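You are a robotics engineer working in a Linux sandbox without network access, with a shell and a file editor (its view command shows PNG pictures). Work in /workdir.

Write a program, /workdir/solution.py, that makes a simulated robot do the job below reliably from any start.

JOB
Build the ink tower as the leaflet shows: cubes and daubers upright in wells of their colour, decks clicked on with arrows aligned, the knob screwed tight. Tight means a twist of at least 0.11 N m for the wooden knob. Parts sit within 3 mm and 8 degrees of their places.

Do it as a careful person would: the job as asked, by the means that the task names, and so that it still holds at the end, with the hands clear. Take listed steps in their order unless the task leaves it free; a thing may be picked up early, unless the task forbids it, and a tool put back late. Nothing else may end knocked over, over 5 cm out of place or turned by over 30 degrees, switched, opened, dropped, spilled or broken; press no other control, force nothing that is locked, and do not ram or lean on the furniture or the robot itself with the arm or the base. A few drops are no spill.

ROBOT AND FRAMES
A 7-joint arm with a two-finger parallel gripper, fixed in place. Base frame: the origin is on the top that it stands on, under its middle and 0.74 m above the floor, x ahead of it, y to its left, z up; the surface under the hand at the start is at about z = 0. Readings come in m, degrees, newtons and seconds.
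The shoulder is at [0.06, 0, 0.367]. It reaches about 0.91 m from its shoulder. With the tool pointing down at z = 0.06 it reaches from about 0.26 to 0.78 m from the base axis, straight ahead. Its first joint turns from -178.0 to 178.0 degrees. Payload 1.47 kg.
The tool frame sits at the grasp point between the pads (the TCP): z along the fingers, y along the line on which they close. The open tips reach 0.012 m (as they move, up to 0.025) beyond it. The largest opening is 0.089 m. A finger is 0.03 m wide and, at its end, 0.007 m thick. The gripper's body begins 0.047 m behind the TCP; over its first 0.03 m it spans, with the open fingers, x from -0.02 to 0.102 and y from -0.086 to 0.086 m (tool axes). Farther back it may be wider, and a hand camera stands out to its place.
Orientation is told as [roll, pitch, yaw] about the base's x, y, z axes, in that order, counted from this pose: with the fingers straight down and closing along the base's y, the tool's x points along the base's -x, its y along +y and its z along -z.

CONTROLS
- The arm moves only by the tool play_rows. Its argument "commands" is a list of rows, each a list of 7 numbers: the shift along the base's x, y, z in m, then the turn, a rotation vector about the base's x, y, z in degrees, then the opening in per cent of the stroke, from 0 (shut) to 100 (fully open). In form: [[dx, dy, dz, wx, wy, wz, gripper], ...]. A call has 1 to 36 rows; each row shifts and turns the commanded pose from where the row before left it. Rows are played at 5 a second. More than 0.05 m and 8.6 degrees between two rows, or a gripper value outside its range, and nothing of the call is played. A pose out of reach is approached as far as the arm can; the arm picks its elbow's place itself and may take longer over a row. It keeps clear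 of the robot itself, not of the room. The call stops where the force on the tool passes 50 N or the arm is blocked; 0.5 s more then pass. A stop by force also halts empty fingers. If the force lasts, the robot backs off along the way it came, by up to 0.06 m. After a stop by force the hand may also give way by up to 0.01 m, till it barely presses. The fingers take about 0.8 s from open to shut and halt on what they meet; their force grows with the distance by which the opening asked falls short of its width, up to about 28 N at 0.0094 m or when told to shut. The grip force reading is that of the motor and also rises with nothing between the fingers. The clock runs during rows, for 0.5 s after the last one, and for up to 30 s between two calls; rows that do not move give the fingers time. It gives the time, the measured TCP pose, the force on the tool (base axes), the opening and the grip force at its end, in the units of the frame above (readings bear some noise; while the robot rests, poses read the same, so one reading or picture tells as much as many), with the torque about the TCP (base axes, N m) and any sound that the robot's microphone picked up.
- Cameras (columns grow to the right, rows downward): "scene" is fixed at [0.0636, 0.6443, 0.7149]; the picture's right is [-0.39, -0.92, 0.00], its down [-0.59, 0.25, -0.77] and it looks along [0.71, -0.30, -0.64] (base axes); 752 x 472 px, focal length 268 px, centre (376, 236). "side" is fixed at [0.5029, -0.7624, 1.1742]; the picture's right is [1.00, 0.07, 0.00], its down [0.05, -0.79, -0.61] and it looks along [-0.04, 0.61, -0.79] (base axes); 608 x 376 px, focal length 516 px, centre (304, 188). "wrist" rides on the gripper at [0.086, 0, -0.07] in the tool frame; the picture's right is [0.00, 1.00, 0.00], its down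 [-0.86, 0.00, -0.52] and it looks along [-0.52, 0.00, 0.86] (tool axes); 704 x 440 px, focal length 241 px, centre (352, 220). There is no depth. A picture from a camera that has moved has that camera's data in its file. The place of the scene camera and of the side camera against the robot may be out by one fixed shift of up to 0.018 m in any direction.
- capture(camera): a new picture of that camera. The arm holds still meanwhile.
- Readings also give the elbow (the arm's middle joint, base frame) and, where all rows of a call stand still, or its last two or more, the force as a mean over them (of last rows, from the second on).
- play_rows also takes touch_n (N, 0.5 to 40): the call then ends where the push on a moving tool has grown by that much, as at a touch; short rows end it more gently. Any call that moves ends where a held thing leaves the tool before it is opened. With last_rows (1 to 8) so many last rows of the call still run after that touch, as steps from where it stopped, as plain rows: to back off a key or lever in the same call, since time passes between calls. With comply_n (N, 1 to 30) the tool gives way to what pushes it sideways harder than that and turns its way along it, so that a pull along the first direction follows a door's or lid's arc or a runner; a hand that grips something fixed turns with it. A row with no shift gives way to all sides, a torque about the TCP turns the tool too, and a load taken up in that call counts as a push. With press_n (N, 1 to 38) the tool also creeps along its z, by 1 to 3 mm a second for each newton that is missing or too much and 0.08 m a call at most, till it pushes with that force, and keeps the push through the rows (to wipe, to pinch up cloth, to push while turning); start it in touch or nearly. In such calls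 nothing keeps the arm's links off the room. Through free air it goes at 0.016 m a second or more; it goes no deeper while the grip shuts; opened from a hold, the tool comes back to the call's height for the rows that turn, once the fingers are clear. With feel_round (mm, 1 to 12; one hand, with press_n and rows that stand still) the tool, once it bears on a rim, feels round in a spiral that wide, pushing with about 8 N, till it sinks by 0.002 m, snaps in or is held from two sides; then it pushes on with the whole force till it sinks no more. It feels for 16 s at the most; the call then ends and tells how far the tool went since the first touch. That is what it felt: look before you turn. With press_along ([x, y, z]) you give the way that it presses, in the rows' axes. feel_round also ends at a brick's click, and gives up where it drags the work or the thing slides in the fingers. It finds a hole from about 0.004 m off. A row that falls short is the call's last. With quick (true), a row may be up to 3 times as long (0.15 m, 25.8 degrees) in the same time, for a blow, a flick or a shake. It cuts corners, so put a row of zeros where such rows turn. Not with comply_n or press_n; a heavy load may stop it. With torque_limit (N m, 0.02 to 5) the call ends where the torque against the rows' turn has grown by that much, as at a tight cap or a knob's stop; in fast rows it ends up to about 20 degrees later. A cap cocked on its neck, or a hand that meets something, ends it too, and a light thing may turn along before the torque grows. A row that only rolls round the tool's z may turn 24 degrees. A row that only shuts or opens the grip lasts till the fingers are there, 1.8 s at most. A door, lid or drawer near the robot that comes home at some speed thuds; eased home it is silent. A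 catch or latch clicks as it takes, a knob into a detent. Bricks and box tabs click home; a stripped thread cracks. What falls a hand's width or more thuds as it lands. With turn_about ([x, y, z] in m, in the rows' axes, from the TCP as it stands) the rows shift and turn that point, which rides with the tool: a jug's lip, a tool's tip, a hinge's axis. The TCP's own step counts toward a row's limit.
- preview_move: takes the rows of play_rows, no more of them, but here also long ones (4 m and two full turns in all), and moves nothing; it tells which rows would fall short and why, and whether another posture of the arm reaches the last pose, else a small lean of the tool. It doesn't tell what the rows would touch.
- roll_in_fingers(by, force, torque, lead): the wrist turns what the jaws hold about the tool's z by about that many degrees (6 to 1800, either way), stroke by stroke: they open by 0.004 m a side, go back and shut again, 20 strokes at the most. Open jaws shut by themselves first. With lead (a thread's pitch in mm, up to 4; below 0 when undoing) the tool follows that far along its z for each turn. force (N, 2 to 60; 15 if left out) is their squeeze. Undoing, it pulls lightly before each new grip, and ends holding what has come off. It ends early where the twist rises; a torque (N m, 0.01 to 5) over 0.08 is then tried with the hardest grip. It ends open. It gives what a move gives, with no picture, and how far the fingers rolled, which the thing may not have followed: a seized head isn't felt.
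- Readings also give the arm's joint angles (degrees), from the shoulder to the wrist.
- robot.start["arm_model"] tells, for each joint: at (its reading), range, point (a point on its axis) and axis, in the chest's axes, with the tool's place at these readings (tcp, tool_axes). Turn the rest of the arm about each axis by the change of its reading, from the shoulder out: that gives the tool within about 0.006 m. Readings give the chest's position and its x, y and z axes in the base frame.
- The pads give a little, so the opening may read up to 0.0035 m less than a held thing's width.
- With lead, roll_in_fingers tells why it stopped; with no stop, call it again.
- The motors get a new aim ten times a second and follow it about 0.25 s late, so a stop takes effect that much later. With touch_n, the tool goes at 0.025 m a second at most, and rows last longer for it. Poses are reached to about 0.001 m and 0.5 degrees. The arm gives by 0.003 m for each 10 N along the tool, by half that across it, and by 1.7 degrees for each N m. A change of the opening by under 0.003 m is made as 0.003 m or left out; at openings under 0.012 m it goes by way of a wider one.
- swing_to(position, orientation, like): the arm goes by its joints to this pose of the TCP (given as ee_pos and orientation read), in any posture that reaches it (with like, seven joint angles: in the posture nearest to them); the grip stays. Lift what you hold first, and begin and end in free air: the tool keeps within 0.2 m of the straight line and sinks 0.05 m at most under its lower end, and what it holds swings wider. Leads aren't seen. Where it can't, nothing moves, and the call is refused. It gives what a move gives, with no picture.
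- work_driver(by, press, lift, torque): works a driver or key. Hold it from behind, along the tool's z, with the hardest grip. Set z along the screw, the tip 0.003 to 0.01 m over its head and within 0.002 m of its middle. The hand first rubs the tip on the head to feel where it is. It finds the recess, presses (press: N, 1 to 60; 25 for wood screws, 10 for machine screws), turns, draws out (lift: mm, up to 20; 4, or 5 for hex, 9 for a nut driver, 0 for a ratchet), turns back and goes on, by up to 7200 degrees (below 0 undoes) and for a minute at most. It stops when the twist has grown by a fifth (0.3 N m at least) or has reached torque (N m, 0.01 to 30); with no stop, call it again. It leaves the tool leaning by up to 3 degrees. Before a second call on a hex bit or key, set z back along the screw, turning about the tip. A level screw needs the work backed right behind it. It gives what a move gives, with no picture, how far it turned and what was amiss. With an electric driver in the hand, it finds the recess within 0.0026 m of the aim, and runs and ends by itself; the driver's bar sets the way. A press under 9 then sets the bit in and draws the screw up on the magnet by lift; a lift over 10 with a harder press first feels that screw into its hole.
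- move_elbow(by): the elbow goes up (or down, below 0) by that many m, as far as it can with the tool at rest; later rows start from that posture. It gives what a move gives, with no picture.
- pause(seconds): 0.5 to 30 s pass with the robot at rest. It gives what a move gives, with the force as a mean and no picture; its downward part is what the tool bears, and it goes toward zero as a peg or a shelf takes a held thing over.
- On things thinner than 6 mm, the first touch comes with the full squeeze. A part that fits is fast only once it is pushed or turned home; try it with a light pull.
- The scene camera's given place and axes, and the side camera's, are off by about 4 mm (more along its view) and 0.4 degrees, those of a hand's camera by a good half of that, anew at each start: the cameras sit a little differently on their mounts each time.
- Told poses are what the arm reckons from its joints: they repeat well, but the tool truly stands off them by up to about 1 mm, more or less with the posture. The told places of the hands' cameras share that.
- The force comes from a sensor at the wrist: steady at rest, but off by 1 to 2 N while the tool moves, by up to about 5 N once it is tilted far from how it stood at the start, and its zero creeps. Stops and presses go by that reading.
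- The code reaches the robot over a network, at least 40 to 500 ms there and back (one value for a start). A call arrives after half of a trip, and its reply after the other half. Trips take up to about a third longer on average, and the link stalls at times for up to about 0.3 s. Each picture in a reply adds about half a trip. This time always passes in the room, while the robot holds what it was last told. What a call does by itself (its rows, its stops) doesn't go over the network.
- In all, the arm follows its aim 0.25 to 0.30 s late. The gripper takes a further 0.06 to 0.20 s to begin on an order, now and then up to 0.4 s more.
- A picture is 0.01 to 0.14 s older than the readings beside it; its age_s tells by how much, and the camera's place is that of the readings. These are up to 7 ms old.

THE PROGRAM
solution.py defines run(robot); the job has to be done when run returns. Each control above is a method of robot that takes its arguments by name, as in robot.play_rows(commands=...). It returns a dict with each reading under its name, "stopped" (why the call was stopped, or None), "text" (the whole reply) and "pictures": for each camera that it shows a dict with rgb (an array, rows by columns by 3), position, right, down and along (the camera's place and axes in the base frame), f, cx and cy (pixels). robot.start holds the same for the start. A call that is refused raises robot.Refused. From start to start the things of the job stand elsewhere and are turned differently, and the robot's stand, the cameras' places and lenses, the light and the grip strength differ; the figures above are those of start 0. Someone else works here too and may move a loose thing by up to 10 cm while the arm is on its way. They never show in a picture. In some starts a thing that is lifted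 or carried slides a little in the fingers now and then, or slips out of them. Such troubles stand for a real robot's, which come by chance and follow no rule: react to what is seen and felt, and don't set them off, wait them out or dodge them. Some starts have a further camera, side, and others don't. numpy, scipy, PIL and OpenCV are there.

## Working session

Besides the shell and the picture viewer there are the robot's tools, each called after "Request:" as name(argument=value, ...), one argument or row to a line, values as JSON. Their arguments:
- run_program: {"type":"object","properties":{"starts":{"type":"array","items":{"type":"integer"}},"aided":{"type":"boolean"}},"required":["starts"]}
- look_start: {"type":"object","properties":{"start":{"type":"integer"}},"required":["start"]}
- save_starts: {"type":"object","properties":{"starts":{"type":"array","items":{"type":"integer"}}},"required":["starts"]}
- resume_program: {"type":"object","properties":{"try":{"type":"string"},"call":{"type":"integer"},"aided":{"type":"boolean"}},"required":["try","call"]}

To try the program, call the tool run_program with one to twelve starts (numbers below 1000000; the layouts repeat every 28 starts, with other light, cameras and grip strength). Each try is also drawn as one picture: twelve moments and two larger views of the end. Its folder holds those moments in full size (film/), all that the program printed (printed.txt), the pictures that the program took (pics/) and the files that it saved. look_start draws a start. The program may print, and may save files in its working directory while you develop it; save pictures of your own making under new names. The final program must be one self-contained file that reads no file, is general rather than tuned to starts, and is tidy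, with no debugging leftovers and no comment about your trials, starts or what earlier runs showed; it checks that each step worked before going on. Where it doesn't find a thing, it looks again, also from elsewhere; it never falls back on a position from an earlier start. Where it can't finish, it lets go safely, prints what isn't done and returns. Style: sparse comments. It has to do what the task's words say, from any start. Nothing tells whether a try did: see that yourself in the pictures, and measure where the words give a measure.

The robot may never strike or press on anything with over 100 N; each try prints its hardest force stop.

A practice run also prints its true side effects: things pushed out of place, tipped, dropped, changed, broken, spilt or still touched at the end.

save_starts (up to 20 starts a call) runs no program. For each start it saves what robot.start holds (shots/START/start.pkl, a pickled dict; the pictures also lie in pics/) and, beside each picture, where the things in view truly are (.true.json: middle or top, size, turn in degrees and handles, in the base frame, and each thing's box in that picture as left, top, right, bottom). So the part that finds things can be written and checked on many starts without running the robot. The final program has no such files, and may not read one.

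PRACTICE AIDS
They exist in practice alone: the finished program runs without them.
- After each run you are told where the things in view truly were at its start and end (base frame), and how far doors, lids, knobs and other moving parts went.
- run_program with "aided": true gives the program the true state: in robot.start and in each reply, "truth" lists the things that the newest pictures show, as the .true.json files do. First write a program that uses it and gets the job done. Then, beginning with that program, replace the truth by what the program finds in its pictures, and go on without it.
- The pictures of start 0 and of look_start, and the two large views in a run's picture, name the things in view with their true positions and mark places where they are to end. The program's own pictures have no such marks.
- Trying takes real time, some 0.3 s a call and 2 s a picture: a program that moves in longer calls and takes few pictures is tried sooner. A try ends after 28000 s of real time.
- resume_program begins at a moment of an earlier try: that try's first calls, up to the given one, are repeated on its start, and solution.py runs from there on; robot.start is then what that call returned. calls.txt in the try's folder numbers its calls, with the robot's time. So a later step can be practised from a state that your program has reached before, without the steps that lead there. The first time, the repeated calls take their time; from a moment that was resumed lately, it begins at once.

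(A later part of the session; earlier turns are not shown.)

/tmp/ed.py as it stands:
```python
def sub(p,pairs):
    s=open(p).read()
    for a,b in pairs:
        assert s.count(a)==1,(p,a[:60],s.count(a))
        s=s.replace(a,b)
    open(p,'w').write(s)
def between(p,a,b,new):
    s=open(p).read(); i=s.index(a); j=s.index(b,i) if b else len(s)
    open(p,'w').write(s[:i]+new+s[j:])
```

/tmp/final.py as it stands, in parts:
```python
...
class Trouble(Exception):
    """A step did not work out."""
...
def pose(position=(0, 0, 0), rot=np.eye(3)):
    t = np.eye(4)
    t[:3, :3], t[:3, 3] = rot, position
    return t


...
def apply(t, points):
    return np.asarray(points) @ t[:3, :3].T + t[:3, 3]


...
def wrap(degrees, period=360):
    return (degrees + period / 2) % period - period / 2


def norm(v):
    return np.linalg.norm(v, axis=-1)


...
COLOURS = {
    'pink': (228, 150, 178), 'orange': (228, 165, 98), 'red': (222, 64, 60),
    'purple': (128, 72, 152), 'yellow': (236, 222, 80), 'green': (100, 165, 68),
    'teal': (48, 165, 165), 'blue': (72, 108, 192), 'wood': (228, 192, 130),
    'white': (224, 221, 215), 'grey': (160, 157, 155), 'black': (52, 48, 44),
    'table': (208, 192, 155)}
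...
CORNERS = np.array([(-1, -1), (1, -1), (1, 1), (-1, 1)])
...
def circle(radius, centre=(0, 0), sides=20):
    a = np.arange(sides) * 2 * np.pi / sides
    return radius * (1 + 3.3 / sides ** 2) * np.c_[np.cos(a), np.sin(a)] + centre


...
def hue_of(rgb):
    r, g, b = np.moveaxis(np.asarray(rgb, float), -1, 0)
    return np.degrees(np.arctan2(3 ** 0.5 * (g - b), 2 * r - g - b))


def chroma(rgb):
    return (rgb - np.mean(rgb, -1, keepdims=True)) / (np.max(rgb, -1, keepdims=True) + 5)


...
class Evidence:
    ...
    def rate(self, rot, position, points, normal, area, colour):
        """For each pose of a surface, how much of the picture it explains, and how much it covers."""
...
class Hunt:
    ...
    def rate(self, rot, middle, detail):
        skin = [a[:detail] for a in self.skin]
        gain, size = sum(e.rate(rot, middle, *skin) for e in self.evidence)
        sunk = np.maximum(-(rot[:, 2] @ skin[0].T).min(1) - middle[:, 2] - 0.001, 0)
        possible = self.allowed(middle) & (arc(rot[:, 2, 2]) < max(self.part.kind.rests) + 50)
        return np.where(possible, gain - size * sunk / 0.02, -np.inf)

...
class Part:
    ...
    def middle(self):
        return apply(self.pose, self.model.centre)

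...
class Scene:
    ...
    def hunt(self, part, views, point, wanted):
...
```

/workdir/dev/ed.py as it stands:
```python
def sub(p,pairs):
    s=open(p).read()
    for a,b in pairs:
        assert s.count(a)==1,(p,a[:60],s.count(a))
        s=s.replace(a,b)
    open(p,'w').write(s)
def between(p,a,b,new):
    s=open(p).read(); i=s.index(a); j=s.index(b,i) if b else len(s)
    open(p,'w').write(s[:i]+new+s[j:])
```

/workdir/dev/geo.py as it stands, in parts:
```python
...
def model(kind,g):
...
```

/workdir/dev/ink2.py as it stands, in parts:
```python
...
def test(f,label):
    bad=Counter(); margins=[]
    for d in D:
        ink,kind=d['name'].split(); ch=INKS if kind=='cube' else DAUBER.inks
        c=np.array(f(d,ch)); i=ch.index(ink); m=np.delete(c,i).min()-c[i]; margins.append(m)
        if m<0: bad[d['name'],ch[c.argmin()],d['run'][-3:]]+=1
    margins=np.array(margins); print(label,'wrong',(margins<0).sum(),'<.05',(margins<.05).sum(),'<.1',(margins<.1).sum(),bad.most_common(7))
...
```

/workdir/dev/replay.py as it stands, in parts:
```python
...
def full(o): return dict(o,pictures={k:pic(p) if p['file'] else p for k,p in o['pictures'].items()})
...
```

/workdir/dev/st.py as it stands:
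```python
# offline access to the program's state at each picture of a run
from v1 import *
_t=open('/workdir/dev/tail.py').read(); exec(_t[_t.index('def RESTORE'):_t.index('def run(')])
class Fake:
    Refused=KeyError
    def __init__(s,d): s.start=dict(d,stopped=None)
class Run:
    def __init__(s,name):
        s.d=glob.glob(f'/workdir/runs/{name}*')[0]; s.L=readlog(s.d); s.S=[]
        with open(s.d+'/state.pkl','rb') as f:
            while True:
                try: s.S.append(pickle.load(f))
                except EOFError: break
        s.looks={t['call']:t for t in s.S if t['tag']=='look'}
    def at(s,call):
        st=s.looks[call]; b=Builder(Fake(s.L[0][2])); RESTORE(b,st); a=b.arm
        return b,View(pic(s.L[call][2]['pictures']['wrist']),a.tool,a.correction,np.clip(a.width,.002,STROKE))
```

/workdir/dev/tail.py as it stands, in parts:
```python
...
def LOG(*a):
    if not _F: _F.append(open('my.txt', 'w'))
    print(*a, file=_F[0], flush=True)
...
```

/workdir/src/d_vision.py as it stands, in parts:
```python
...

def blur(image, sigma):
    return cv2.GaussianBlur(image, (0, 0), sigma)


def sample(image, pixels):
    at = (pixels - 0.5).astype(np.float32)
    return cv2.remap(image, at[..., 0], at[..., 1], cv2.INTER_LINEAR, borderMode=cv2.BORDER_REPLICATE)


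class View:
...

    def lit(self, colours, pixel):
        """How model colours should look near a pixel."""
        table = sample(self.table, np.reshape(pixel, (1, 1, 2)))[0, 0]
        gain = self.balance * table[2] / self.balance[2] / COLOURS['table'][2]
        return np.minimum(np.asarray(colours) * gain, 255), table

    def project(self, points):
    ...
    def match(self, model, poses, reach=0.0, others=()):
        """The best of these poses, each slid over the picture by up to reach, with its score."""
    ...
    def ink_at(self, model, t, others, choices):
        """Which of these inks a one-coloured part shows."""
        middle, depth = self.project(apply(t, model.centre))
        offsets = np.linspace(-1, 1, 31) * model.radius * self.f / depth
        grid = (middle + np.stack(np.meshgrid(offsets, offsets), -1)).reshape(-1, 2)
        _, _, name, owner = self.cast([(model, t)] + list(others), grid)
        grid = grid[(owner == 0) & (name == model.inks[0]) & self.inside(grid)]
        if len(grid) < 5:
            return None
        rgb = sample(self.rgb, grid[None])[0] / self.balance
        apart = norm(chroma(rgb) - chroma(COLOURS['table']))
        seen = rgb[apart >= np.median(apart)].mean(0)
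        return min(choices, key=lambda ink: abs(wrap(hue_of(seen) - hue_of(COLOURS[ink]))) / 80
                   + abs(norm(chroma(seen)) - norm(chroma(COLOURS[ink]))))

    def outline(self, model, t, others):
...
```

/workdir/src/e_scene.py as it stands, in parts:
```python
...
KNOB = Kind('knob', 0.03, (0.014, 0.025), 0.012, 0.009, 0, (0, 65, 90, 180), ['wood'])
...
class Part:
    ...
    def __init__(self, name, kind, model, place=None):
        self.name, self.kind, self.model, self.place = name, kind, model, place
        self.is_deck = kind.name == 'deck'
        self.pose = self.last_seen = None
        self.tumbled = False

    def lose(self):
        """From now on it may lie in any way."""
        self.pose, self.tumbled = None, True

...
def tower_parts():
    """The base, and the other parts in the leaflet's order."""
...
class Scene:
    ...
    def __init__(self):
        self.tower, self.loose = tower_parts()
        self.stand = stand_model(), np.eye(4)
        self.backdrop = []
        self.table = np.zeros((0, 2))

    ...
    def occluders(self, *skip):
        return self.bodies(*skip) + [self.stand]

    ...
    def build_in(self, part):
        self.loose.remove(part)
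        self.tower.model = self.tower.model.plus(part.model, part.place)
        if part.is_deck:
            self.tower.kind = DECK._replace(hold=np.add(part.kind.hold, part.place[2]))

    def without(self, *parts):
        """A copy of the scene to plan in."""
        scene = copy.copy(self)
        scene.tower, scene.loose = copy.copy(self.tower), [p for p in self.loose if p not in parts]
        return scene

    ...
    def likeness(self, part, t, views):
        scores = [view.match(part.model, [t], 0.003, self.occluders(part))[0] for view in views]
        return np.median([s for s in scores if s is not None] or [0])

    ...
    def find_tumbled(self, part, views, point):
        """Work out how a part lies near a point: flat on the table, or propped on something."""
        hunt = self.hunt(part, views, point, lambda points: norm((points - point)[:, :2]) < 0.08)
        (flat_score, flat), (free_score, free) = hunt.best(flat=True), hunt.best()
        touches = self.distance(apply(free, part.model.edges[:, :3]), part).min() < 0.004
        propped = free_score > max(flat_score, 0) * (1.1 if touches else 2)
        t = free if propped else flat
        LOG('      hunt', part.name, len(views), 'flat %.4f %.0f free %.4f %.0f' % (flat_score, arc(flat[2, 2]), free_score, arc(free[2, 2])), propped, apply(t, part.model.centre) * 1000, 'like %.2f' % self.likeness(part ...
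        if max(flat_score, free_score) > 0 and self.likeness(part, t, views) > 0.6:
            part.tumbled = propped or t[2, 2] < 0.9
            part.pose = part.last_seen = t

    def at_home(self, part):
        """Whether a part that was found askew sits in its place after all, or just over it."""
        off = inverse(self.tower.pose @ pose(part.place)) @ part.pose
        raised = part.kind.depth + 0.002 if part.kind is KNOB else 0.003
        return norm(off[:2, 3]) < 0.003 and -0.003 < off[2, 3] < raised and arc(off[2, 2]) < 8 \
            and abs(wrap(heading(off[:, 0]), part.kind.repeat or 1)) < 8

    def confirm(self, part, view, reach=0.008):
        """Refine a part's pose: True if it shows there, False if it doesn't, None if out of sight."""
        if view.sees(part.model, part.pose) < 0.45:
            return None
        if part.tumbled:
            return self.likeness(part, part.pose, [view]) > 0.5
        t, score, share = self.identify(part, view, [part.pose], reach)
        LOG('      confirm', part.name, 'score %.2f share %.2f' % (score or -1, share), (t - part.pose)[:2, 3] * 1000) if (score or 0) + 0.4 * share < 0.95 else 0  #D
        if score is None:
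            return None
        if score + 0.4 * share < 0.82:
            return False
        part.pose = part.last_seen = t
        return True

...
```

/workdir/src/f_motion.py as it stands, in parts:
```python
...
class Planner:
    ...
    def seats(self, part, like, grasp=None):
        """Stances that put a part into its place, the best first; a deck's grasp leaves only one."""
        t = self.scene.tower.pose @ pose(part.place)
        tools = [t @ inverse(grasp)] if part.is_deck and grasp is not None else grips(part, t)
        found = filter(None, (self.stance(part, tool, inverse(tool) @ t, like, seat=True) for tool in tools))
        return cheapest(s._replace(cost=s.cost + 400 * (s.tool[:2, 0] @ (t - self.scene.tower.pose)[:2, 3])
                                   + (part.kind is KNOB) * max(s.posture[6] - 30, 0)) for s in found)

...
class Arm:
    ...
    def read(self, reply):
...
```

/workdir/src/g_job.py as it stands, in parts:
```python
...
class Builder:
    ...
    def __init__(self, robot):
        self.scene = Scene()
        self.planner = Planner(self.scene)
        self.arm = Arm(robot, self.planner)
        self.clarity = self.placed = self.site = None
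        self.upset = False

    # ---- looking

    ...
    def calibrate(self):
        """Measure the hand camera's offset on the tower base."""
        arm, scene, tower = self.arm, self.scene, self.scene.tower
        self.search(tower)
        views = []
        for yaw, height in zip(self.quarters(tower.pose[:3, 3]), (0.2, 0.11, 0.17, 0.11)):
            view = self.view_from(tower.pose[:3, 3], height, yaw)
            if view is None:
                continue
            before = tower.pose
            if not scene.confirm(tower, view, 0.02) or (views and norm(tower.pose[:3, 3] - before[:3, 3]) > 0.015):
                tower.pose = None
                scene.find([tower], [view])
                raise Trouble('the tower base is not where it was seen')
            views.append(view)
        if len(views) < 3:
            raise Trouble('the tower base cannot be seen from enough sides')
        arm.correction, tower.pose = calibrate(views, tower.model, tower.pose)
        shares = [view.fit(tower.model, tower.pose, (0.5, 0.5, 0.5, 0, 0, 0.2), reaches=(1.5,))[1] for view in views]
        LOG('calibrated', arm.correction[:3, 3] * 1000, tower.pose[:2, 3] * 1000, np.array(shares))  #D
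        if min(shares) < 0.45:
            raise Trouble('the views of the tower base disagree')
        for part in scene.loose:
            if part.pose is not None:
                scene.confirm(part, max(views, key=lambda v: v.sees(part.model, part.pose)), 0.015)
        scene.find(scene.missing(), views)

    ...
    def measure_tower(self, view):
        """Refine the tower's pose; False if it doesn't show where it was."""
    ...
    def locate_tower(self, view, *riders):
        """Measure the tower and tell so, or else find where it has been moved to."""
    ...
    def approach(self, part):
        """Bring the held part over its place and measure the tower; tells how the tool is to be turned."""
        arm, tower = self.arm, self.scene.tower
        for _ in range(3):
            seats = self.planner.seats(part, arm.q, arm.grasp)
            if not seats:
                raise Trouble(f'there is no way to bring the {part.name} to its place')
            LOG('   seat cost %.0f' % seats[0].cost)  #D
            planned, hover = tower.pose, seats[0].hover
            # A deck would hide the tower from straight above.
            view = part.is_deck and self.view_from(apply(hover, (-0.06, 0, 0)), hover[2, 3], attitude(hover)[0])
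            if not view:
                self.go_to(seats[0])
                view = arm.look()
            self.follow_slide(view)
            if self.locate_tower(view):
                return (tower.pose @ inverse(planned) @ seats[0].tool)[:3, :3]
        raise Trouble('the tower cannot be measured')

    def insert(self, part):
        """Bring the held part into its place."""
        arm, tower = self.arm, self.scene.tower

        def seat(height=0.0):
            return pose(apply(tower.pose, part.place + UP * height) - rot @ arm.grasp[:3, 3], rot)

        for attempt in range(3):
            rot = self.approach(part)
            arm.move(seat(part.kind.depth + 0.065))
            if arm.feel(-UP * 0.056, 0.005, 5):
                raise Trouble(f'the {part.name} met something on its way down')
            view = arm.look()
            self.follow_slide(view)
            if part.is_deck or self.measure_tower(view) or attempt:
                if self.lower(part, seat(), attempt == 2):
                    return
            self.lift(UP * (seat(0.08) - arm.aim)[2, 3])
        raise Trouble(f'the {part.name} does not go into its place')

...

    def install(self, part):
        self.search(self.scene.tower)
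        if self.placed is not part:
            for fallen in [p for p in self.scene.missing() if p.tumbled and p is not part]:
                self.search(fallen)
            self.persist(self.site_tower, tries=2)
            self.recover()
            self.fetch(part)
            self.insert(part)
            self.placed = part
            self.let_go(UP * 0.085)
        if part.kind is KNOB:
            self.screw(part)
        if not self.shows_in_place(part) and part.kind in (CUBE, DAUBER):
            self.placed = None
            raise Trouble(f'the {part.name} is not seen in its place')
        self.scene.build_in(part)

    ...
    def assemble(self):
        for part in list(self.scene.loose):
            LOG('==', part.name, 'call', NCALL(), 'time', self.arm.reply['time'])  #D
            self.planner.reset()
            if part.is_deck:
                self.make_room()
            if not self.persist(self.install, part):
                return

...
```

```bash
cd /workdir/dev; export OMP_NUM_THREADS=1 OPENBLAS_NUM_THREADS=1; cat > ink3.py <<'EOF'
from ink2 import *
import collections
G=collections.defaultdict(list)
for d in D:
    rgb=d['raw']/d['bal']; apart = norm(chroma(rgb) - chroma(COLOURS['table'])); seen = rgb[apart >= np.median(apart)].mean(0)
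    ink=d['name'].split()[0]; level=(d['table']/d['bal'])[2]/COLOURS['table'][2]
    G[d['name']].append((wrap(hue_of(seen)-hue_of(COLOURS[ink]))+hue_of(COLOURS[ink]),norm(chroma(seen)),np.log(seen.sum()/level/sum(COLOURS[ink])),d['depth'],*(seen/level)))
im=np.full((700,1300,3),255,'u1')
for n,g in sorted(G.items(),key=lambda kv:kv[0].split()[::-1]):
    g=np.array(g); ink=n.split()[0]
    print(n.ljust(13),len(g),'ref %4.0f %.2f'%(hue_of(COLOURS[ink]),norm(chroma(COLOURS[ink]))),'hue',np.percentile(g[:,0],[0,2,50,98,100]).round(),'chr',np.percentile(g[:,1],[0,2,50,98,100]),'lum',np.percentile(g[:,2],[0,2,50,98,100]),np.median(g[:,4:],0).round())
    for h,c,l,z,*_ in g:
        if -110<h<70:
            col=tuple(int(x*.85) for x in COLOURS[ink][::-1]); y0=0 if 'cube' in n else 350
            cv2.circle(im,(int((h+110)*3.6),y0+340-int(c*480)),2,col,-1)
            cv2.circle(im,(650+int((h+110)*3.6),y0+150-int((l+np.log(sum(COLOURS[ink])/500))*170)),2,col,-1)
cv2.imwrite('/workdir/m.png',im)
EOF
python ink3.py
```

```text
5204
blue cube     526 ref -137 0.44 hue [-142. -140. -138. -136. -129.] chr [0.2  0.35 0.41 0.46 0.47] lum [-0.79 -0.31  0.    0.25  0.54] [ 77. 111. 182.]
green cube    396 ref  101 0.41 hue [ 88.  93. 100. 105. 106.] chr [0.3  0.34 0.38 0.41 0.42] lum [-0.58 -0.36  0.01  0.26  0.37] [102. 159.  73.]
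orange cube   186 ref   31 0.39 hue [24. 25. 29. 34. 39.] chr [0.26 0.33 0.39 0.47 0.48] lum [-0.63 -0.52 -0.22  0.04  0.07] [183. 130.  80.]
pink cube     143 ref  -21 0.24 hue [-72. -66. -26. -16. -14.] chr [0.1  0.13 0.22 0.28 0.28] lum [-0.29 -0.28 -0.01  0.19  0.27] [218. 151. 182.]
purple cube   443 ref  -77 0.37 hue [-81. -80. -75. -67. -63.] chr [0.28 0.3  0.35 0.38 0.39] lum [-0.78 -0.37  0.07  0.25  0.32] [138.  79. 159.]
red cube      253 ref    1 0.58 hue [-0.  0.  1.  3.  3.] chr [0.48 0.51 0.55 0.58 0.59] lum [-0.67 -0.37  0.04  0.24  0.27] [219.  71.  67.]
teal cube     549 ref  180 0.56 hue [171. 174. 179. 182. 183.] chr [0.31 0.43 0.5  0.55 0.57] lum [-0.72 -0.16  0.11  0.36  0.42] [ 64. 181. 178.]
yellow cube   462 ref   55 0.51 hue [48. 50. 53. 60. 62.] chr [0.39 0.42 0.5  0.53 0.55] lum [-0.64 -0.35 -0.05  0.16  0.26] [226. 207.  78.]
blue dauber   547 ref -137 0.44 hue [-141. -139. -137. -135. -134.] chr [0.27 0.3  0.35 0.41 0.42] lum [-0.69 -0.57 -0.2   0.17  0.24] [ 68.  91. 147.]
green dauber  524 ref  101 0.41 hue [ 73.  84.  91.  99. 104.] chr [0.21 0.28 0.39 0.42 0.43] lum [-0.87 -0.61 -0.31  0.17  0.24] [ 81. 113.  49.]
pink dauber   557 ref  -21 0.24 hue [-33. -22.  -6.   1.   3.] chr [0.16 0.18 0.28 0.33 0.34] lum [-0.84 -0.74 -0.42 -0.02  0.09] [159.  99. 106.]
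red dauber    618 ref    1 0.58 hue [1. 2. 5. 7. 8.] chr [0.38 0.41 0.55 0.58 0.58] lum [-1.09 -0.64 -0.23  0.11  0.31] [170.  58.  46.]
```

View /workdir/m.png

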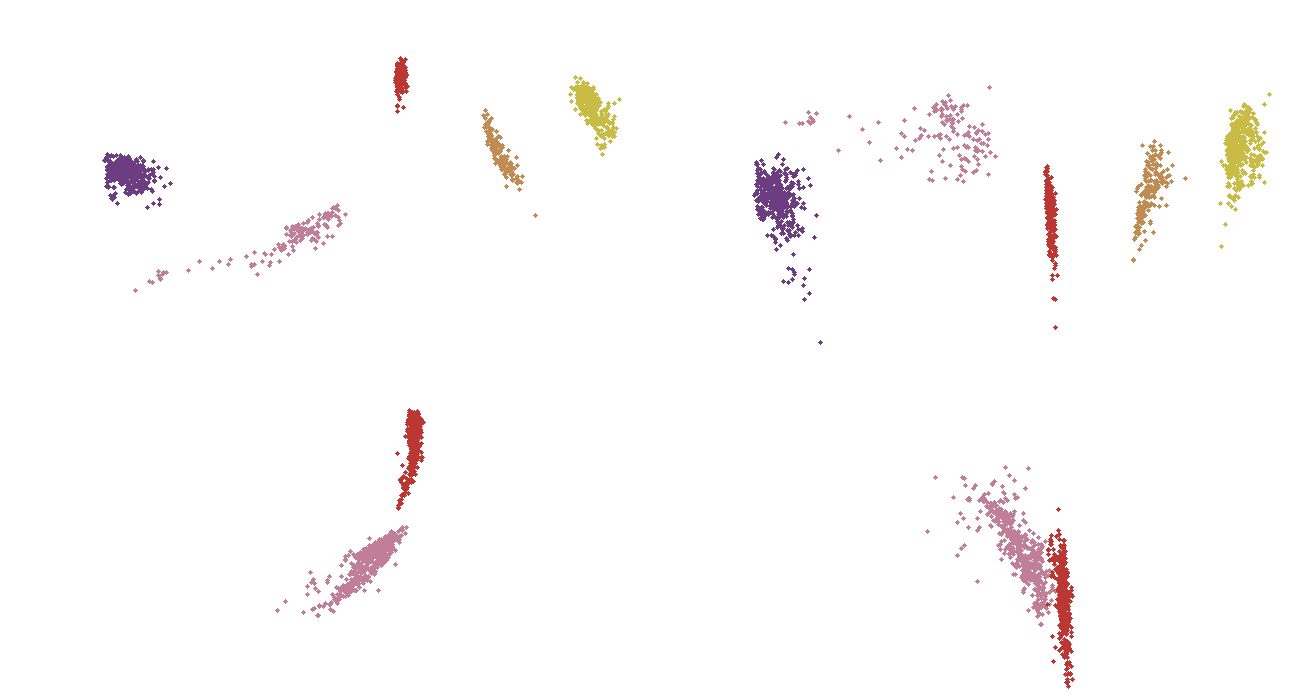

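```bash
cd /workdir/dev; export OMP_NUM_THREADS=1 OPENBLAS_NUM_THREADS=1; cat > ink4.py <<'EOF'
from ink2 import *
for d in D:
    rgb=d['raw']/d['bal']; apart = norm(chroma(rgb) - chroma(COLOURS['table'])); d['seen'] = rgb[apart >= np.median(apart)].mean(0)
    d['level']=(d['table']/d['bal'])[2]/COLOURS['table'][2]
def mk(shade,g,add,wl,k):
    L={ink:np.array([c,np.multiply(c,shade),np.minimum(np.multiply(c,g)+add,255)]) for ink,c in COLOURS.items()}
    P={ink:(hue_of(l),norm(chroma(l)),l.sum(1)) for ink,l in L.items()}
    def f(d,choices):
        s=d['seen']; h,c,t=hue_of(s),norm(chroma(s)),s.sum()/d['level']
        return [(abs(wrap(h-P[i][0]))/k+abs(c-P[i][1])+wl*abs(np.log(t/P[i][2]))).min() for i in choices]
    return f
for shade in ((0.7,0.66,0.58),(0.7,0.67,0.61)):
  for g,add in ((1.4,0),(1.2,30),(1.1,45)):
    for wl,k in ((0,80),(0.1,80),(0.1,120),(0.2,120)):
        test(mk(shade,g,add,wl,k),f'{shade} {g} {add} {wl} {k}')
EOF
python ink4.py | cut -c1-230
```

```text
5204
(0.7, 0.66, 0.58) 1.4 0 0 80 wrong 3 <.05 7 <.1 50 [(('red dauber', 'pink', 't71'), 3)]
(0.7, 0.66, 0.58) 1.4 0 0.1 80 wrong 3 <.05 11 <.1 49 [(('red dauber', 'pink', 't71'), 3)]
(0.7, 0.66, 0.58) 1.4 0 0.1 120 wrong 5 <.05 15 <.1 56 [(('red dauber', 'pink', 't71'), 4), (('red dauber', 'pink', 't70'), 1)]
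(0.7, 0.66, 0.58) 1.4 0 0.2 120 wrong 7 <.05 28 <.1 53 [(('red dauber', 'pink', 't71'), 5), (('red dauber', 'pink', 't70'), 2)]
(0.7, 0.66, 0.58) 1.2 30 0 80 wrong 1 <.05 15 <.1 36 [(('pink cube', 'purple', 't71'), 1)]
(0.7, 0.66, 0.58) 1.2 30 0.1 80 wrong 1 <.05 9 <.1 30 [(('pink cube', 'purple', 't71'), 1)]
(0.7, 0.66, 0.58) 1.2 30 0.1 120 wrong 0 <.05 7 <.1 30 []
(0.7, 0.66, 0.58) 1.2 30 0.2 120 wrong 2 <.05 12 <.1 44 [(('red dauber', 'pink', 't71'), 2)]
(0.7, 0.66, 0.58) 1.1 45 0 80 wrong 11 <.05 22 <.1 49 [(('pink cube', 'purple', 't71'), 7), (('pink dauber', 'red', '119'), 1), (('pink dauber', 'red', '121'), 1), (('pink dauber', 'red', 't65'), 1), (('pink dauber', 'red', '109')
(0.7, 0.66, 0.58) 1.1 45 0.1 80 wrong 5 <.05 19 <.1 34 [(('pink cube', 'purple', 't71'), 5)]
(0.7, 0.66, 0.58) 1.1 45 0.1 120 wrong 1 <.05 14 <.1 34 [(('pink cube', 'purple', 't71'), 1)]
(0.7, 0.66, 0.58) 1.1 45 0.2 120 wrong 2 <.05 12 <.1 37 [(('pink cube', 'purple', 't71'), 1), (('red dauber', 'pink', 't71'), 1)]
(0.7, 0.67, 0.61) 1.4 0 0 80 wrong 0 <.05 10 <.1 51 []
(0.7, 0.67, 0.61) 1.4 0 0.1 80 wrong 0 <.05 9 <.1 29 []
(0.7, 0.67, 0.61) 1.4 0 0.1 120 wrong 0 <.05 7 <.1 34 []
(0.7, 0.67, 0.61) 1.4 0 0.2 120 wrong 2 <.05 8 <.1 43 [(('red dauber', 'pink', 't71'), 2)]
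(0.7, 0.67, 0.61) 1.2 30 0 80 wrong 15 <.05 34 <.1 80 [(('pink cube', 'purple', 't71'), 6), (('pink dauber', 'red', '119'), 3), (('pink dauber', 'red', '121'), 2), (('pink dauber', 'red', 't65'), 2), (('pink dauber', 'red', 't63')
(0.7, 0.67, 0.61) 1.2 30 0.1 80 wrong 7 <.05 15 <.1 55 [(('pink dauber', 'red', '119'), 2), (('pink dauber', 'red', '121'), 2), (('pink cube', 'purple', 't71'), 1), (('pink dauber', 'red', 't65'), 1), (('pink dauber', 'red', '109'
(0.7, 0.67, 0.61) 1.2 30 0.1 120 wrong 0 <.05 10 <.1 44 []
(0.7, 0.67, 0.61) 1.2 30 0.2 120 wrong 0 <.05 8 <.1 29 []
(0.7, 0.67, 0.61) 1.1 45 0 80 wrong 23 <.05 55 <.1 121 [(('pink cube', 'purple', 't71'), 10), (('pink dauber', 'red', '119'), 3), (('pink dauber', 'red', '121'), 3), (('pink dauber', 'red', 't63'), 2), (('pink dauber', 'red', 't65
(0.7, 0.67, 0.61) 1.1 45 0.1 80 wrong 14 <.05 36 <.1 85 [(('pink cube', 'purple', 't71'), 5), (('pink dauber', 'red', '119'), 3), (('pink dauber', 'red', '121'), 2), (('pink dauber', 'red', 't65'), 2), (('pink dauber', 'red', 't63
(0.7, 0.67, 0.61) 1.1 45 0.1 120 wrong 4 <.05 18 <.1 71 [(('pink dauber', 'red', '119'), 1), (('pink dauber', 'red', '121'), 1), (('pink cube', 'purple', 't71'), 1), (('pink dauber', 'red', '109'), 1)]
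(0.7, 0.67, 0.61) 1.1 45 0.2 120 wrong 1 <.05 15 <.1 46 [(('pink cube', 'purple', 't71'), 1)]
```

```bash
cd /workdir; cat > /tmp/e3.py <<'EOF'
import sys
sys.path.insert(0,'/workdir/dev')
from ed import *
sub('/workdir/src/d_vision.py', [
('''def blur(image, sigma):''', '''def ink_misfit(rgb, level, ink):
    """How far a colour seen at some level of light is from an ink: plain, in the table's shade or in glare."""
    colour = np.array(COLOURS[ink])
    looks = np.array([colour, colour * (0.7, 0.67, 0.6), np.minimum(1.3 * colour + 15, 255)])
    return (abs(wrap(hue_of(rgb) - hue_of(looks))) / 120 + abs(norm(chroma(rgb)) - norm(chroma(looks)))
            + 0.1 * abs(np.log((rgb.sum() + 1) / level / looks.sum(1)))).min()


def blur(image, sigma):'''),
('''        return min(choices, key=lambda ink: abs(wrap(hue_of(seen) - hue_of(COLOURS[ink]))) / 80
                   + abs(norm(chroma(seen)) - norm(chroma(COLOURS[ink]))))
''', '''        return min(choices, key=lambda ink: ink_misfit(seen, self.level(middle), ink))
'''),
('''    def lit(self, colours, pixel):
        """How model colours should look near a pixel."""
        table = sample(self.table, np.reshape(pixel, (1, 1, 2)))[0, 0]
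        gain = self.balance * table[2] / self.balance[2] / COLOURS['table'][2]
        return np.minimum(np.asarray(colours) * gain, 255), table
''', '''    def table_at(self, pixel):
        return sample(self.table, np.reshape(pixel, (1, 1, 2)))[0, 0]

    def level(self, pixel):
        return self.table_at(pixel)[2] / self.balance[2] / COLOURS['table'][2]

    def lit(self, colours, pixel):
        """How model colours and the table should look near a pixel."""
        return np.minimum(np.asarray(colours) * self.balance * self.level(pixel), 255), self.table_at(pixel)
'''),
])
sub('/workdir/src/e_scene.py', [
("        self.tumbled = False\n\n    def lose", "        self.tumbled = self.examined = False\n\n    def lose"),
("            part.tumbled = propped or t[2, 2] < 0.9\n", "            part.tumbled, part.examined = propped or t[2, 2] < 0.9, True\n"),
("""        if score + 0.4 * share < 0.82:
            return False
""", """        if score + 0.4 * share < 0.82:
            return part.examined and bool(self.likeness(part, part.pose, [view]) > 0.6)
"""),
("            return self.likeness(part, part.pose, [view]) > 0.5\n", "            return bool(self.likeness(part, part.pose, [view]) > 0.5)\n"),
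("""        self.tower, self.loose = tower_parts()
""", """        self.tower, self.parts = tower_parts()
        self.loose = list(self.parts)
"""),
('''    def without(self, *parts):''', '''    def take_out(self, part):
        """Count a built-in part as loose again."""
        others = [p for p in self.parts if p not in self.loose and p is not part]
        self.tower.model, self.loose = tower_parts()[0].model, list(self.parts)
        for other in others:
            self.build_in(other)

    def without(self, *parts):'''),
])
EOF
python3 /tmp/e3.py; cd dev; export OMP_NUM_THREADS=1 OPENBLAS_NUM_THREADS=1; cat > /tmp/r4.py <<'EOF'
import sys; sys.path.insert(0,'/workdir/dev')
from ink2 import *
def f(d,ch):
    rgb=d['raw']/d['bal']; apart = norm(chroma(rgb) - chroma(COLOURS['table'])); s = rgb[apart >= np.median(apart)].mean(0)
    return [ink_misfit(s,(d['table']/d['bal'])[2]/COLOURS['table'][2],i) for i in ch]
test(f,'new')
from st import *
for name in sorted(os.path.basename(d) for d in glob.glob('/workdir/runs/02[234]_*')):
    R=Run(name); out=[]
    for c in sorted(R.looks)[-2:]:
        b,v=R.at(c); sc=b.scene
        if len(sc.loose)>1: continue
        if sc.loose: sc.build_in(sc.loose[0])
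        row=[]
        for p in sc.parts[10:14]:
            sc.take_out(p); p.pose=sc.tower.pose@pose(p.place)
            row.append(v.match(p.model,[p.pose],0.003,sc.occluders(p))[0] or -9)
            if c==max(R.looks): row.append(min([s.cost for s in b.planner.seats(p,b.arm.q)],default=-1)//1)
            sc.build_in(p)
        out.append(np.array(row))
    print(name,*out)
EOF
python /tmp/r4.py
```

```text
5204
new wrong 0 <.05 5 <.1 24 []
022_start100 [0.95 0.98 0.98 0.91] [ 0.96 -1.    0.99 -1.    0.97 -1.    0.93 -1.  ]
022_start101
022_start102 [0.96 0.96 0.96 0.98] [ 0.96 -1.    0.94 -1.    0.97 -1.    0.99 -1.  ]
022_start103 [0.96 0.93 0.96 0.99] [ 0.96 -1.    0.86 -1.    0.95 -1.    0.99 -1.  ]
022_start104 [0.96 0.98 0.98 0.92] [ 0.97 -1.    0.96 -1.    0.98 -1.    0.98 -1.  ]
022_start105 [0.96 0.94 0.93 0.98] [ 0.93 -1.    0.96 -1.    0.93 -1.    0.97 -1.  ]
022_start106 [0.95 0.96 0.96 0.93] [ 0.95 -1.    0.96 -1.    0.98 -1.    0.94 -1.  ]
022_start107 [0.95 0.99 0.97 0.95] [ 0.96 -1.    0.98 -1.    0.96 -1.    0.96 -1.  ]
023_start101 [0.96 0.98 0.98 0.96] [ 0.95 -1.    0.98 -1.    0.98 -1.    0.96 -1.  ]
023_start108 [0.93 0.92 0.96 0.98] [ 0.94 -1.    0.88 -1.    0.97 -1.    0.98 -1.  ]
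023_start109 [0.91 0.96 0.92 0.98] [ 0.96 -1.    0.97 -1.    0.92 -1.    0.97 -1.  ]
023_start110 [0.97 0.97 0.88 0.95] [ 0.98 -1.    0.97 -1.    0.88 -1.    0.95 -1.  ]
023_start111 [0.95 0.92 0.98 0.96] [ 0.92 -1.    0.92 -1.    0.98 -1.    0.97 -1.  ]
023_start112 [0.92 0.94 0.94 0.98] [ 0.96 -1.    0.94 -1.    0.94 -1.    0.98 -1.  ]
023_start113 [0.95 0.96 0.98 0.98] [ 0.97 -1.    0.97 -1.    0.98 -1.    0.98 -1.  ]
023_start114 [0.96 0.93 0.9  0.98] [ 0.98 -1.    0.93 -1.    0.9  -1.    0.99 -1.  ]
023_start115 [0.96 0.97 0.98 0.99] [ 0.96 -1.    0.96 -1.    0.99 -1.    0.99 -1.  ]
023_start119 [0.93 0.97 0.97 0.98] [ 0.95 -1.    0.98 -1.    0.96 -1.    0.98 -1.  ]
023_start120 [0.96 0.9  0.98 0.99] [ 0.97 -1.    0.96 -1.    0.98 -1.    0.99 -1.  ]
023_start121 [0.98 0.97 0.98 0.99] [ 0.98 -1.    0.96 -1.    0.98 -1.    0.99 -1.  ]
024_start65 [0.97 0.98 0.97 0.98] [ 0.97 -1.    0.98 -1.    0.97 -1.    0.98 -1.  ]
024_start68 [0.95 0.94 0.73 0.99] [ 0.96 -1.    0.95 -1.    0.75 -1.    0.99 -1.  ]
024_start70 [0.96 0.97 0.97 0.98] [ 0.97 -1.    0.97 -1.    0.96 -1.    0.99 -1.  ]
024_start71
024_start72 [0.93 0.94 0.97 0.98] [ 0.96 -1.    0.91 -1.    0.96 -1.    0.97 -1.  ]
024_start73 [0.96 0.96 0.98 0.98] [ 0.95 -1.    0.94 -1.    0.98 -1.    0.98 -1.  ]
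```

```bash
cd /workdir/dev; export OMP_NUM_THREADS=1 OPENBLAS_NUM_THREADS=1; cat > /tmp/r5.py <<'EOF'
import sys; sys.path.insert(0,'/workdir/dev')
from st import *
import collections
P=collections.defaultdict(list); A=collections.defaultdict(list)
for name in sorted(os.path.basename(d) for d in glob.glob('/workdir/runs/02[234]_*')):
    R=Run(name)
    for c,st in sorted(R.looks.items()):
        tw=st['poses']['tower base'][0]
        if not st['held'] or tw is None or st['held']=='tower base' or norm((st['tool']-tw)[:2,3])>0.09: continue
        b,v=R.at(c); sc=b.scene; h=b.arm.held
        if h is not sc.loose[0] or (h.pose-tw)[2,3]-h.place[2]<0.06: continue
        if not b.measure_tower(v): continue
        k=sc.parts.index(h)
        if k%5==4:
            for p in sc.parts[k-4:k]:
                sc.take_out(p); p.pose=sc.tower.pose@pose(p.place)
                P[p.name].append((v.match(p.model,[p.pose],0.002,sc.occluders(p))[0] or 9,name[-3:],c)); sc.build_in(p)
        elif k%5<2:
            for p in sc.parts[k+1:k-k%5+4]:
                p.pose=sc.tower.pose@pose(p.place)
                A[p.name].append(v.match(p.model,[p.pose],0.002,sc.occluders(p))[0] or 9); p.pose=None
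for n in P:
    s=np.array([x[0] for x in P[n]]); a=np.array(A[n] or [9])
    print(n.ljust(13),len(s),'hidden',(s>1).sum(),'present',[(round(x,2),r) for x,r,c in sorted(P[n])[:4]],'absent',np.percentile(a[a<2],[0,50,90,100]) if (a<2).any() else '')
EOF
python /tmp/r5.py
```

```text
pink cube     27 hidden 4 present [(0.83, '113'), (0.84, '108'), (0.85, 't68'), (0.85, '105')] absent 
orange cube   27 hidden 2 present [(0.68, '119'), (0.72, '106'), (0.75, '111'), (0.76, '121')] absent [-0.22 -0.05  0.1   0.14]
red cube      27 hidden 0 present [(0.89, '115'), (0.92, 't70'), (0.92, 't72'), (0.92, 't72')] absent [0.01 0.13 0.23 0.46]
purple cube   27 hidden 2 present [(0.87, '115'), (0.92, '100'), (0.93, '113'), (0.94, 't70')] absent [0.36 0.43 0.56 0.66]
yellow cube   29 hidden 1 present [(0.68, '105'), (0.68, '119'), (0.75, '106'), (0.79, '113')] absent 
green cube    29 hidden 0 present [(0.91, '110'), (0.91, '119'), (0.92, 't70'), (0.93, '106')] absent [0.24 0.43 0.55 0.6 ]
teal cube     29 hidden 1 present [(0.95, 't70'), (0.95, '103'), (0.95, '110'), (0.95, 't72')] absent [0.47 0.52 0.59 0.7 ]
blue cube     29 hidden 2 present [(0.88, 't70'), (0.93, '104'), (0.94, '121'), (0.94, '107')] absent [0.39 0.66 0.7  0.73]
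pink dauber   30 hidden 0 present [(0.93, '111'), (0.93, '110'), (0.94, '120'), (0.94, 't65')] absent 
red dauber    30 hidden 0 present [(0.84, 't72'), (0.89, 't73'), (0.91, 't72'), (0.92, '113')] absent [0.35 0.52 0.59 0.65]
green dauber  30 hidden 0 present [(0.81, 't68'), (0.9, '113'), (0.91, '119'), (0.93, '110')] absent [0.62 0.75 0.8  0.82]
blue dauber   30 hidden 0 present [(0.9, '110'), (0.91, '119'), (0.93, '120'), (0.95, '111')] absent [0.75 0.86 0.89 0.9 ]
```

```bash
cd /workdir/dev; export OMP_NUM_THREADS=1 OPENBLAS_NUM_THREADS=1; python - <<'EOF'
s=open('/tmp/r5.py').read()
s=s.replace("v.match(p.model,[p.pose],0.002,sc.occluders(p))[0] or 9","ratio(sc,p,v)")
s=s.replace("P=coll","""def ratio(sc,p,v):
    h=sc.hunt(p,[v],p.middle(),lambda x:True)
    g,s=h.evidence[0].rate(p.pose[None,:3,:3],p.middle()[None],*h.skin)[:,0]
    return float(g/s) if s>0 else 9
P=coll""").replace("elif k%5<2:","elif k%5<2 and name[-1] in '0258':")
open('/tmp/r6.py','w').write(s)
EOF
time python /tmp/r6.py
```

```text
Still running in the background as job /tmp/bash_jobs.1000/424ae26a2978 (pid 7623).
```

```bash
cat /tmp/bash_jobs.1000/424ae26a2978/stdout
```

```text
pink cube     27 hidden 4 present [(0.1, '108'), (0.14, '120'), (0.19, '121'), (0.22, '104')] absent 
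orange cube   27 hidden 2 present [(0.21, '121'), (0.23, 't65'), (0.27, 't72'), (0.29, 't72')] absent [-0.71 -0.66 -0.63 -0.62]
red cube      27 hidden 0 present [(-0.05, '115'), (0.16, '103'), (0.18, '102'), (0.21, '107')] absent [-0.77 -0.73 -0.7  -0.59]
purple cube   27 hidden 2 present [(-0.27, '115'), (0.14, 't70'), (0.15, '112'), (0.17, '100')] absent [-0.76 -0.72 -0.69 -0.65]
yellow cube   29 hidden 1 present [(0.16, '119'), (0.18, '105'), (0.19, '113'), (0.2, 't70')] absent 
green cube    29 hidden 0 present [(0.02, '119'), (0.05, '104'), (0.13, '106'), (0.16, '109')] absent [-0.76 -0.72 -0.69 -0.67]
teal cube     29 hidden 1 present [(0.05, '119'), (0.23, '120'), (0.23, '110'), (0.26, '106')] absent [-0.79 -0.75 -0.73 -0.62]
blue cube     29 hidden 2 present [(0.14, '110'), (0.14, 't70'), (0.17, '119'), (0.19, '109')] absent [-0.86 -0.7  -0.67 -0.63]
pink dauber   30 hidden 0 present [(-0.05, '120'), (0.03, 't65'), (0.04, 't70'), (0.08, 't72')] absent 
red dauber    30 hidden 0 present [(0.11, 't72'), (0.11, '115'), (0.12, '106'), (0.14, 't73')] absent [-0.71 -0.61 -0.52 -0.48]
green dauber  30 hidden 0 present [(-0.51, 't68'), (0.11, '119'), (0.14, '113'), (0.15, '110')] absent [-0.68 -0.53 -0.47 -0.44]
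blue dauber   30 hidden 0 present [(-0.11, '110'), (-0.01, '119'), (0.14, '120'), (0.27, '106')] absent [-0.64 -0.58 -0.49 -0.38]
```

```bash
cd /workdir; cat > /tmp/e4.py <<'EOF'
import sys
sys.path.insert(0,'/workdir/dev')
from ed import *
sub('/workdir/src/e_scene.py', [
('''    def at_home(self, part):''', '''    def shows_empty_well(self, part, view):
        """Whether a picture is more like a built-in part's bare well than like the part."""
        scene, home = self.without(), self.tower.pose @ pose(part.place)
        scene.take_out(part)
        middle = apply(home, part.model.centre)
        hunt = scene.hunt(part, [view], middle, None)
        gain, size = hunt.evidence[0].rate(home[None, :3, :3], middle[None], *hunt.skin)[:, 0]
        LOG('   well', part.name, '%.2f' % (gain / (size + 1e-9)))  #D
        return gain < -0.35 * size

    def at_home(self, part):'''),
])
sub('/workdir/src/g_job.py', [
("        self.upset = False\n\n    # ---- looking", "        self.upset, self.redone = False, []\n\n    # ---- looking"),
("""            if self.locate_tower(view):
                return (tower.pose""", """            if self.locate_tower(view):
                if part.is_deck or part.kind is KNOB:
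                    self.check_level(part, view)
                return (tower.pose"""),
('''    def insert(self, part):''', '''    def check_level(self, cover, view):
        """Before a deck or the knob goes on: a part under it that has left its well is due again."""
        scene, k = self.scene, self.scene.parts.index(cover)
        for part in scene.parts[k - len(CORNERS):k]:
            if part not in self.redone and scene.shows_empty_well(part, view):
                self.redone.append(part)
                self.placed = None
                scene.take_out(part)
                part.lose()
                raise Trouble(f'the {part.name} has left its well')

    def insert(self, part):'''),
("""    def install(self, part):
        self.search""", """    def install(self, part):
        if part is not self.scene.loose[0]:
            return
        self.search"""),
("""        for part in list(self.scene.loose):
            LOG('=='""", """        while self.scene.loose:
            part = self.scene.loose[0]
            LOG('=='"""),
])
EOF
python3 /tmp/e4.py; dev/build.sh dev; cd dev; export OMP_NUM_THREADS=1 OPENBLAS_NUM_THREADS=1; cat > /tmp/r7.py <<'EOF'
import sys; sys.path.insert(0,'/workdir/dev')
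from st import *
R=Run('024_start68')
for c,st in sorted(R.looks.items()):
    tw=st['poses']['tower base'][0]
    if st['held']=='knob' and norm((st['tool']-tw)[:2,3])<0.02 and st['tool'][2,3]>0.25:
        b,v=R.at(c); b.measure_tower(v); t0=time.time(); n=len(b.scene.tower.model.solids)
        try: b.check_level(b.arm.held,v); print(c,'ok')
        except Trouble as e: print(c,e)
        print([p.name for p in b.scene.loose],n,len(b.scene.tower.model.solids),b.scene.tower.kind.hold,time.time()-t0)
R=Run('024_start71'); b,v=R.at(20); print(b.scene.confirm(b.scene.loose[0],v))
EOF
python /tmp/r7.py
```

```text
2195 solution.py
851 ok
['knob'] 85 85 [0.12 0.15] 4.3858137130737305
1163 the green dauber has left its well
['green dauber', 'knob'] 85 82 [0.12 0.15] 3.4626383781433105
True
```

Request:
save_starts(
  starts=[200,201,202,203,204,205,206,207,208,209,210,211,212,213,214,215,216,217,218,219],
)

```text
shots/200: start.pkl, pics/000_scene.true.json, pics/000_wrist.true.json, pics/000_side.true.json
shots/201: start.pkl, pics/000_scene.true.json, pics/000_wrist.true.json, pics/000_side.true.json
shots/202: start.pkl, pics/000_scene.true.json, pics/000_wrist.true.json, pics/000_side.true.json
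shots/203: start.pkl, pics/000_scene.true.json, pics/000_wrist.true.json, pics/000_side.true.json
shots/204: start.pkl, pics/000_scene.true.json, pics/000_wrist.true.json, pics/000_side.true.json
shots/205: start.pkl, pics/000_scene.true.json, pics/000_wrist.true.json, pics/000_side.true.json
shots/206: start.pkl, pics/000_scene.true.json, pics/000_wrist.true.json, pics/000_side.true.json
shots/207: start.pkl, pics/000_scene.true.json, pics/000_wrist.true.json, pics/000_side.true.json
shots/208: start.pkl, pics/000_scene.true.json, pics/000_wrist.true.json, pics/000_side.true.json
shots/209: start.pkl, pics/000_scene.true.json, pics/000_wrist.true.json, pics/000_side.true.json
shots/210: start.pkl, pics/000_scene.true.json, pics/000_wrist.true.json, pics/000_side.true.json
shots/211: start.pkl, pics/000_scene.true.json, pics/000_wrist.true.json, pics/000_side.true.json
shots/212: start.pkl, pics/000_scene.true.json, pics/000_wrist.true.json, pics/000_side.true.json
shots/213: start.pkl, pics/000_scene.true.json, pics/000_wrist.true.json, pics/000_side.true.json
shots/214: start.pkl, pics/000_scene.true.json, pics/000_wrist.true.json, pics/000_side.true.json
shots/215: start.pkl, pics/000_scene.true.json, pics/000_wrist.true.json, pics/000_side.true.json
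shots/216: start.pkl, pics/000_scene.true.json, pics/000_wrist.true.json, pics/000_side.true.json
shots/217: start.pkl, pics/000_scene.true.json, pics/000_wrist.true.json, pics/000_side.true.json
shots/218: start.pkl, pics/000_scene.true.json, pics/000_wrist.true.json, pics/000_side.true.json
shots/219: start.pkl, pics/000_scene.true.json, pics/000_wrist.true.json, pics/000_side.true.json
```

Request:
save_starts(
  starts=[220,221,222,223,224,225,226,227,228,229,230,231,232,233,234,235,236,237,238,239],
)

```text
shots/220: start.pkl, pics/000_scene.true.json, pics/000_wrist.true.json, pics/000_side.true.json
shots/221: start.pkl, pics/000_scene.true.json, pics/000_wrist.true.json, pics/000_side.true.json
shots/222: start.pkl, pics/000_scene.true.json, pics/000_wrist.true.json, pics/000_side.true.json
shots/223: start.pkl, pics/000_scene.true.json, pics/000_wrist.true.json, pics/000_side.true.json
shots/224: start.pkl, pics/000_scene.true.json, pics/000_wrist.true.json, pics/000_side.true.json
shots/225: start.pkl, pics/000_scene.true.json, pics/000_wrist.true.json, pics/000_side.true.json
shots/226: start.pkl, pics/000_scene.true.json, pics/000_wrist.true.json, pics/000_side.true.json
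shots/227: start.pkl, pics/000_scene.true.json, pics/000_wrist.true.json, pics/000_side.true.json
shots/228: start.pkl, pics/000_scene.true.json, pics/000_wrist.true.json, pics/000_side.true.json
shots/229: start.pkl, pics/000_scene.true.json, pics/000_wrist.true.json, pics/000_side.true.json
shots/230: start.pkl, pics/000_scene.true.json, pics/000_wrist.true.json, pics/000_side.true.json
shots/231: start.pkl, pics/000_scene.true.json, pics/000_wrist.true.json, pics/000_side.true.json
shots/232: start.pkl, pics/000_scene.true.json, pics/000_wrist.true.json, pics/000_side.true.json
shots/233: start.pkl, pics/000_scene.true.json, pics/000_wrist.true.json, pics/000_side.true.json
shots/234: start.pkl, pics/000_scene.true.json, pics/000_wrist.true.json, pics/000_side.true.json
shots/235: start.pkl, pics/000_scene.true.json, pics/000_wrist.true.json, pics/000_side.true.json
shots/236: start.pkl, pics/000_scene.true.json, pics/000_wrist.true.json, pics/000_side.true.json
shots/237: start.pkl, pics/000_scene.true.json, pics/000_wrist.true.json, pics/000_side.true.json
shots/238: start.pkl, pics/000_scene.true.json, pics/000_wrist.true.json, pics/000_side.true.json
shots/239: start.pkl, pics/000_scene.true.json, pics/000_wrist.true.json, pics/000_side.true.json
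```

Request:
save_starts(
  starts=[240,241,242,243,244,245,246,247,248,249,250,251,252,253,254,255,256,257,258,259],
)

```text
shots/240: start.pkl, pics/000_scene.true.json, pics/000_wrist.true.json, pics/000_side.true.json
shots/241: start.pkl, pics/000_scene.true.json, pics/000_wrist.true.json, pics/000_side.true.json
shots/242: start.pkl, pics/000_scene.true.json, pics/000_wrist.true.json, pics/000_side.true.json
shots/243: start.pkl, pics/000_scene.true.json, pics/000_wrist.true.json, pics/000_side.true.json
shots/244: start.pkl, pics/000_scene.true.json, pics/000_wrist.true.json, pics/000_side.true.json
shots/245: start.pkl, pics/000_scene.true.json, pics/000_wrist.true.json, pics/000_side.true.json
shots/246: start.pkl, pics/000_scene.true.json, pics/000_wrist.true.json, pics/000_side.true.json
shots/247: start.pkl, pics/000_scene.true.json, pics/000_wrist.true.json, pics/000_side.true.json
shots/248: start.pkl, pics/000_scene.true.json, pics/000_wrist.true.json, pics/000_side.true.json
shots/249: start.pkl, pics/000_scene.true.json, pics/000_wrist.true.json, pics/000_side.true.json
shots/250: start.pkl, pics/000_scene.true.json, pics/000_wrist.true.json, pics/000_side.true.json
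shots/251: start.pkl, pics/000_scene.true.json, pics/000_wrist.true.json, pics/000_side.true.json
shots/252: start.pkl, pics/000_scene.true.json, pics/000_wrist.true.json, pics/000_side.true.json
shots/253: start.pkl, pics/000_scene.true.json, pics/000_wrist.true.json, pics/000_side.true.json
shots/254: start.pkl, pics/000_scene.true.json, pics/000_wrist.true.json, pics/000_side.true.json
shots/255: start.pkl, pics/000_scene.true.json, pics/000_wrist.true.json, pics/000_side.true.json
shots/256: start.pkl, pics/000_scene.true.json, pics/000_wrist.true.json, pics/000_side.true.json
shots/257: start.pkl, pics/000_scene.true.json, pics/000_wrist.true.json, pics/000_side.true.json
shots/258: start.pkl, pics/000_scene.true.json, pics/000_wrist.true.json, pics/000_side.true.json
shots/259: start.pkl, pics/000_scene.true.json, pics/000_wrist.true.json, pics/000_side.true.json
```

Request:
save_starts(
  starts=[260,261,262,263,264,265,266,267,268,269,270,271,272,273,274,275,276,277,278,279],
)

```text
shots/260: start.pkl, pics/000_scene.true.json, pics/000_wrist.true.json, pics/000_side.true.json
shots/261: start.pkl, pics/000_scene.true.json, pics/000_wrist.true.json, pics/000_side.true.json
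shots/262: start.pkl, pics/000_scene.true.json, pics/000_wrist.true.json, pics/000_side.true.json
shots/263: start.pkl, pics/000_scene.true.json, pics/000_wrist.true.json, pics/000_side.true.json
shots/264: start.pkl, pics/000_scene.true.json, pics/000_wrist.true.json, pics/000_side.true.json
shots/265: start.pkl, pics/000_scene.true.json, pics/000_wrist.true.json, pics/000_side.true.json
shots/266: start.pkl, pics/000_scene.true.json, pics/000_wrist.true.json, pics/000_side.true.json
shots/267: start.pkl, pics/000_scene.true.json, pics/000_wrist.true.json, pics/000_side.true.json
shots/268: start.pkl, pics/000_scene.true.json, pics/000_wrist.true.json, pics/000_side.true.json
shots/269: start.pkl, pics/000_scene.true.json, pics/000_wrist.true.json, pics/000_side.true.json
shots/270: start.pkl, pics/000_scene.true.json, pics/000_wrist.true.json, pics/000_side.true.json
shots/271: start.pkl, pics/000_scene.true.json, pics/000_wrist.true.json, pics/000_side.true.json
shots/272: start.pkl, pics/000_scene.true.json, pics/000_wrist.true.json, pics/000_side.true.json
shots/273: start.pkl, pics/000_scene.true.json, pics/000_wrist.true.json, pics/000_side.true.json
shots/274: start.pkl, pics/000_scene.true.json, pics/000_wrist.true.json, pics/000_side.true.json
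shots/275: start.pkl, pics/000_scene.true.json, pics/000_wrist.true.json, pics/000_side.true.json
shots/276: start.pkl, pics/000_scene.true.json, pics/000_wrist.true.json, pics/000_side.true.json
shots/277: start.pkl, pics/000_scene.true.json, pics/000_wrist.true.json, pics/000_side.true.json
shots/278: start.pkl, pics/000_scene.true.json, pics/000_wrist.true.json, pics/000_side.true.json
shots/279: start.pkl, pics/000_scene.true.json, pics/000_wrist.true.json, pics/000_side.true.json
```

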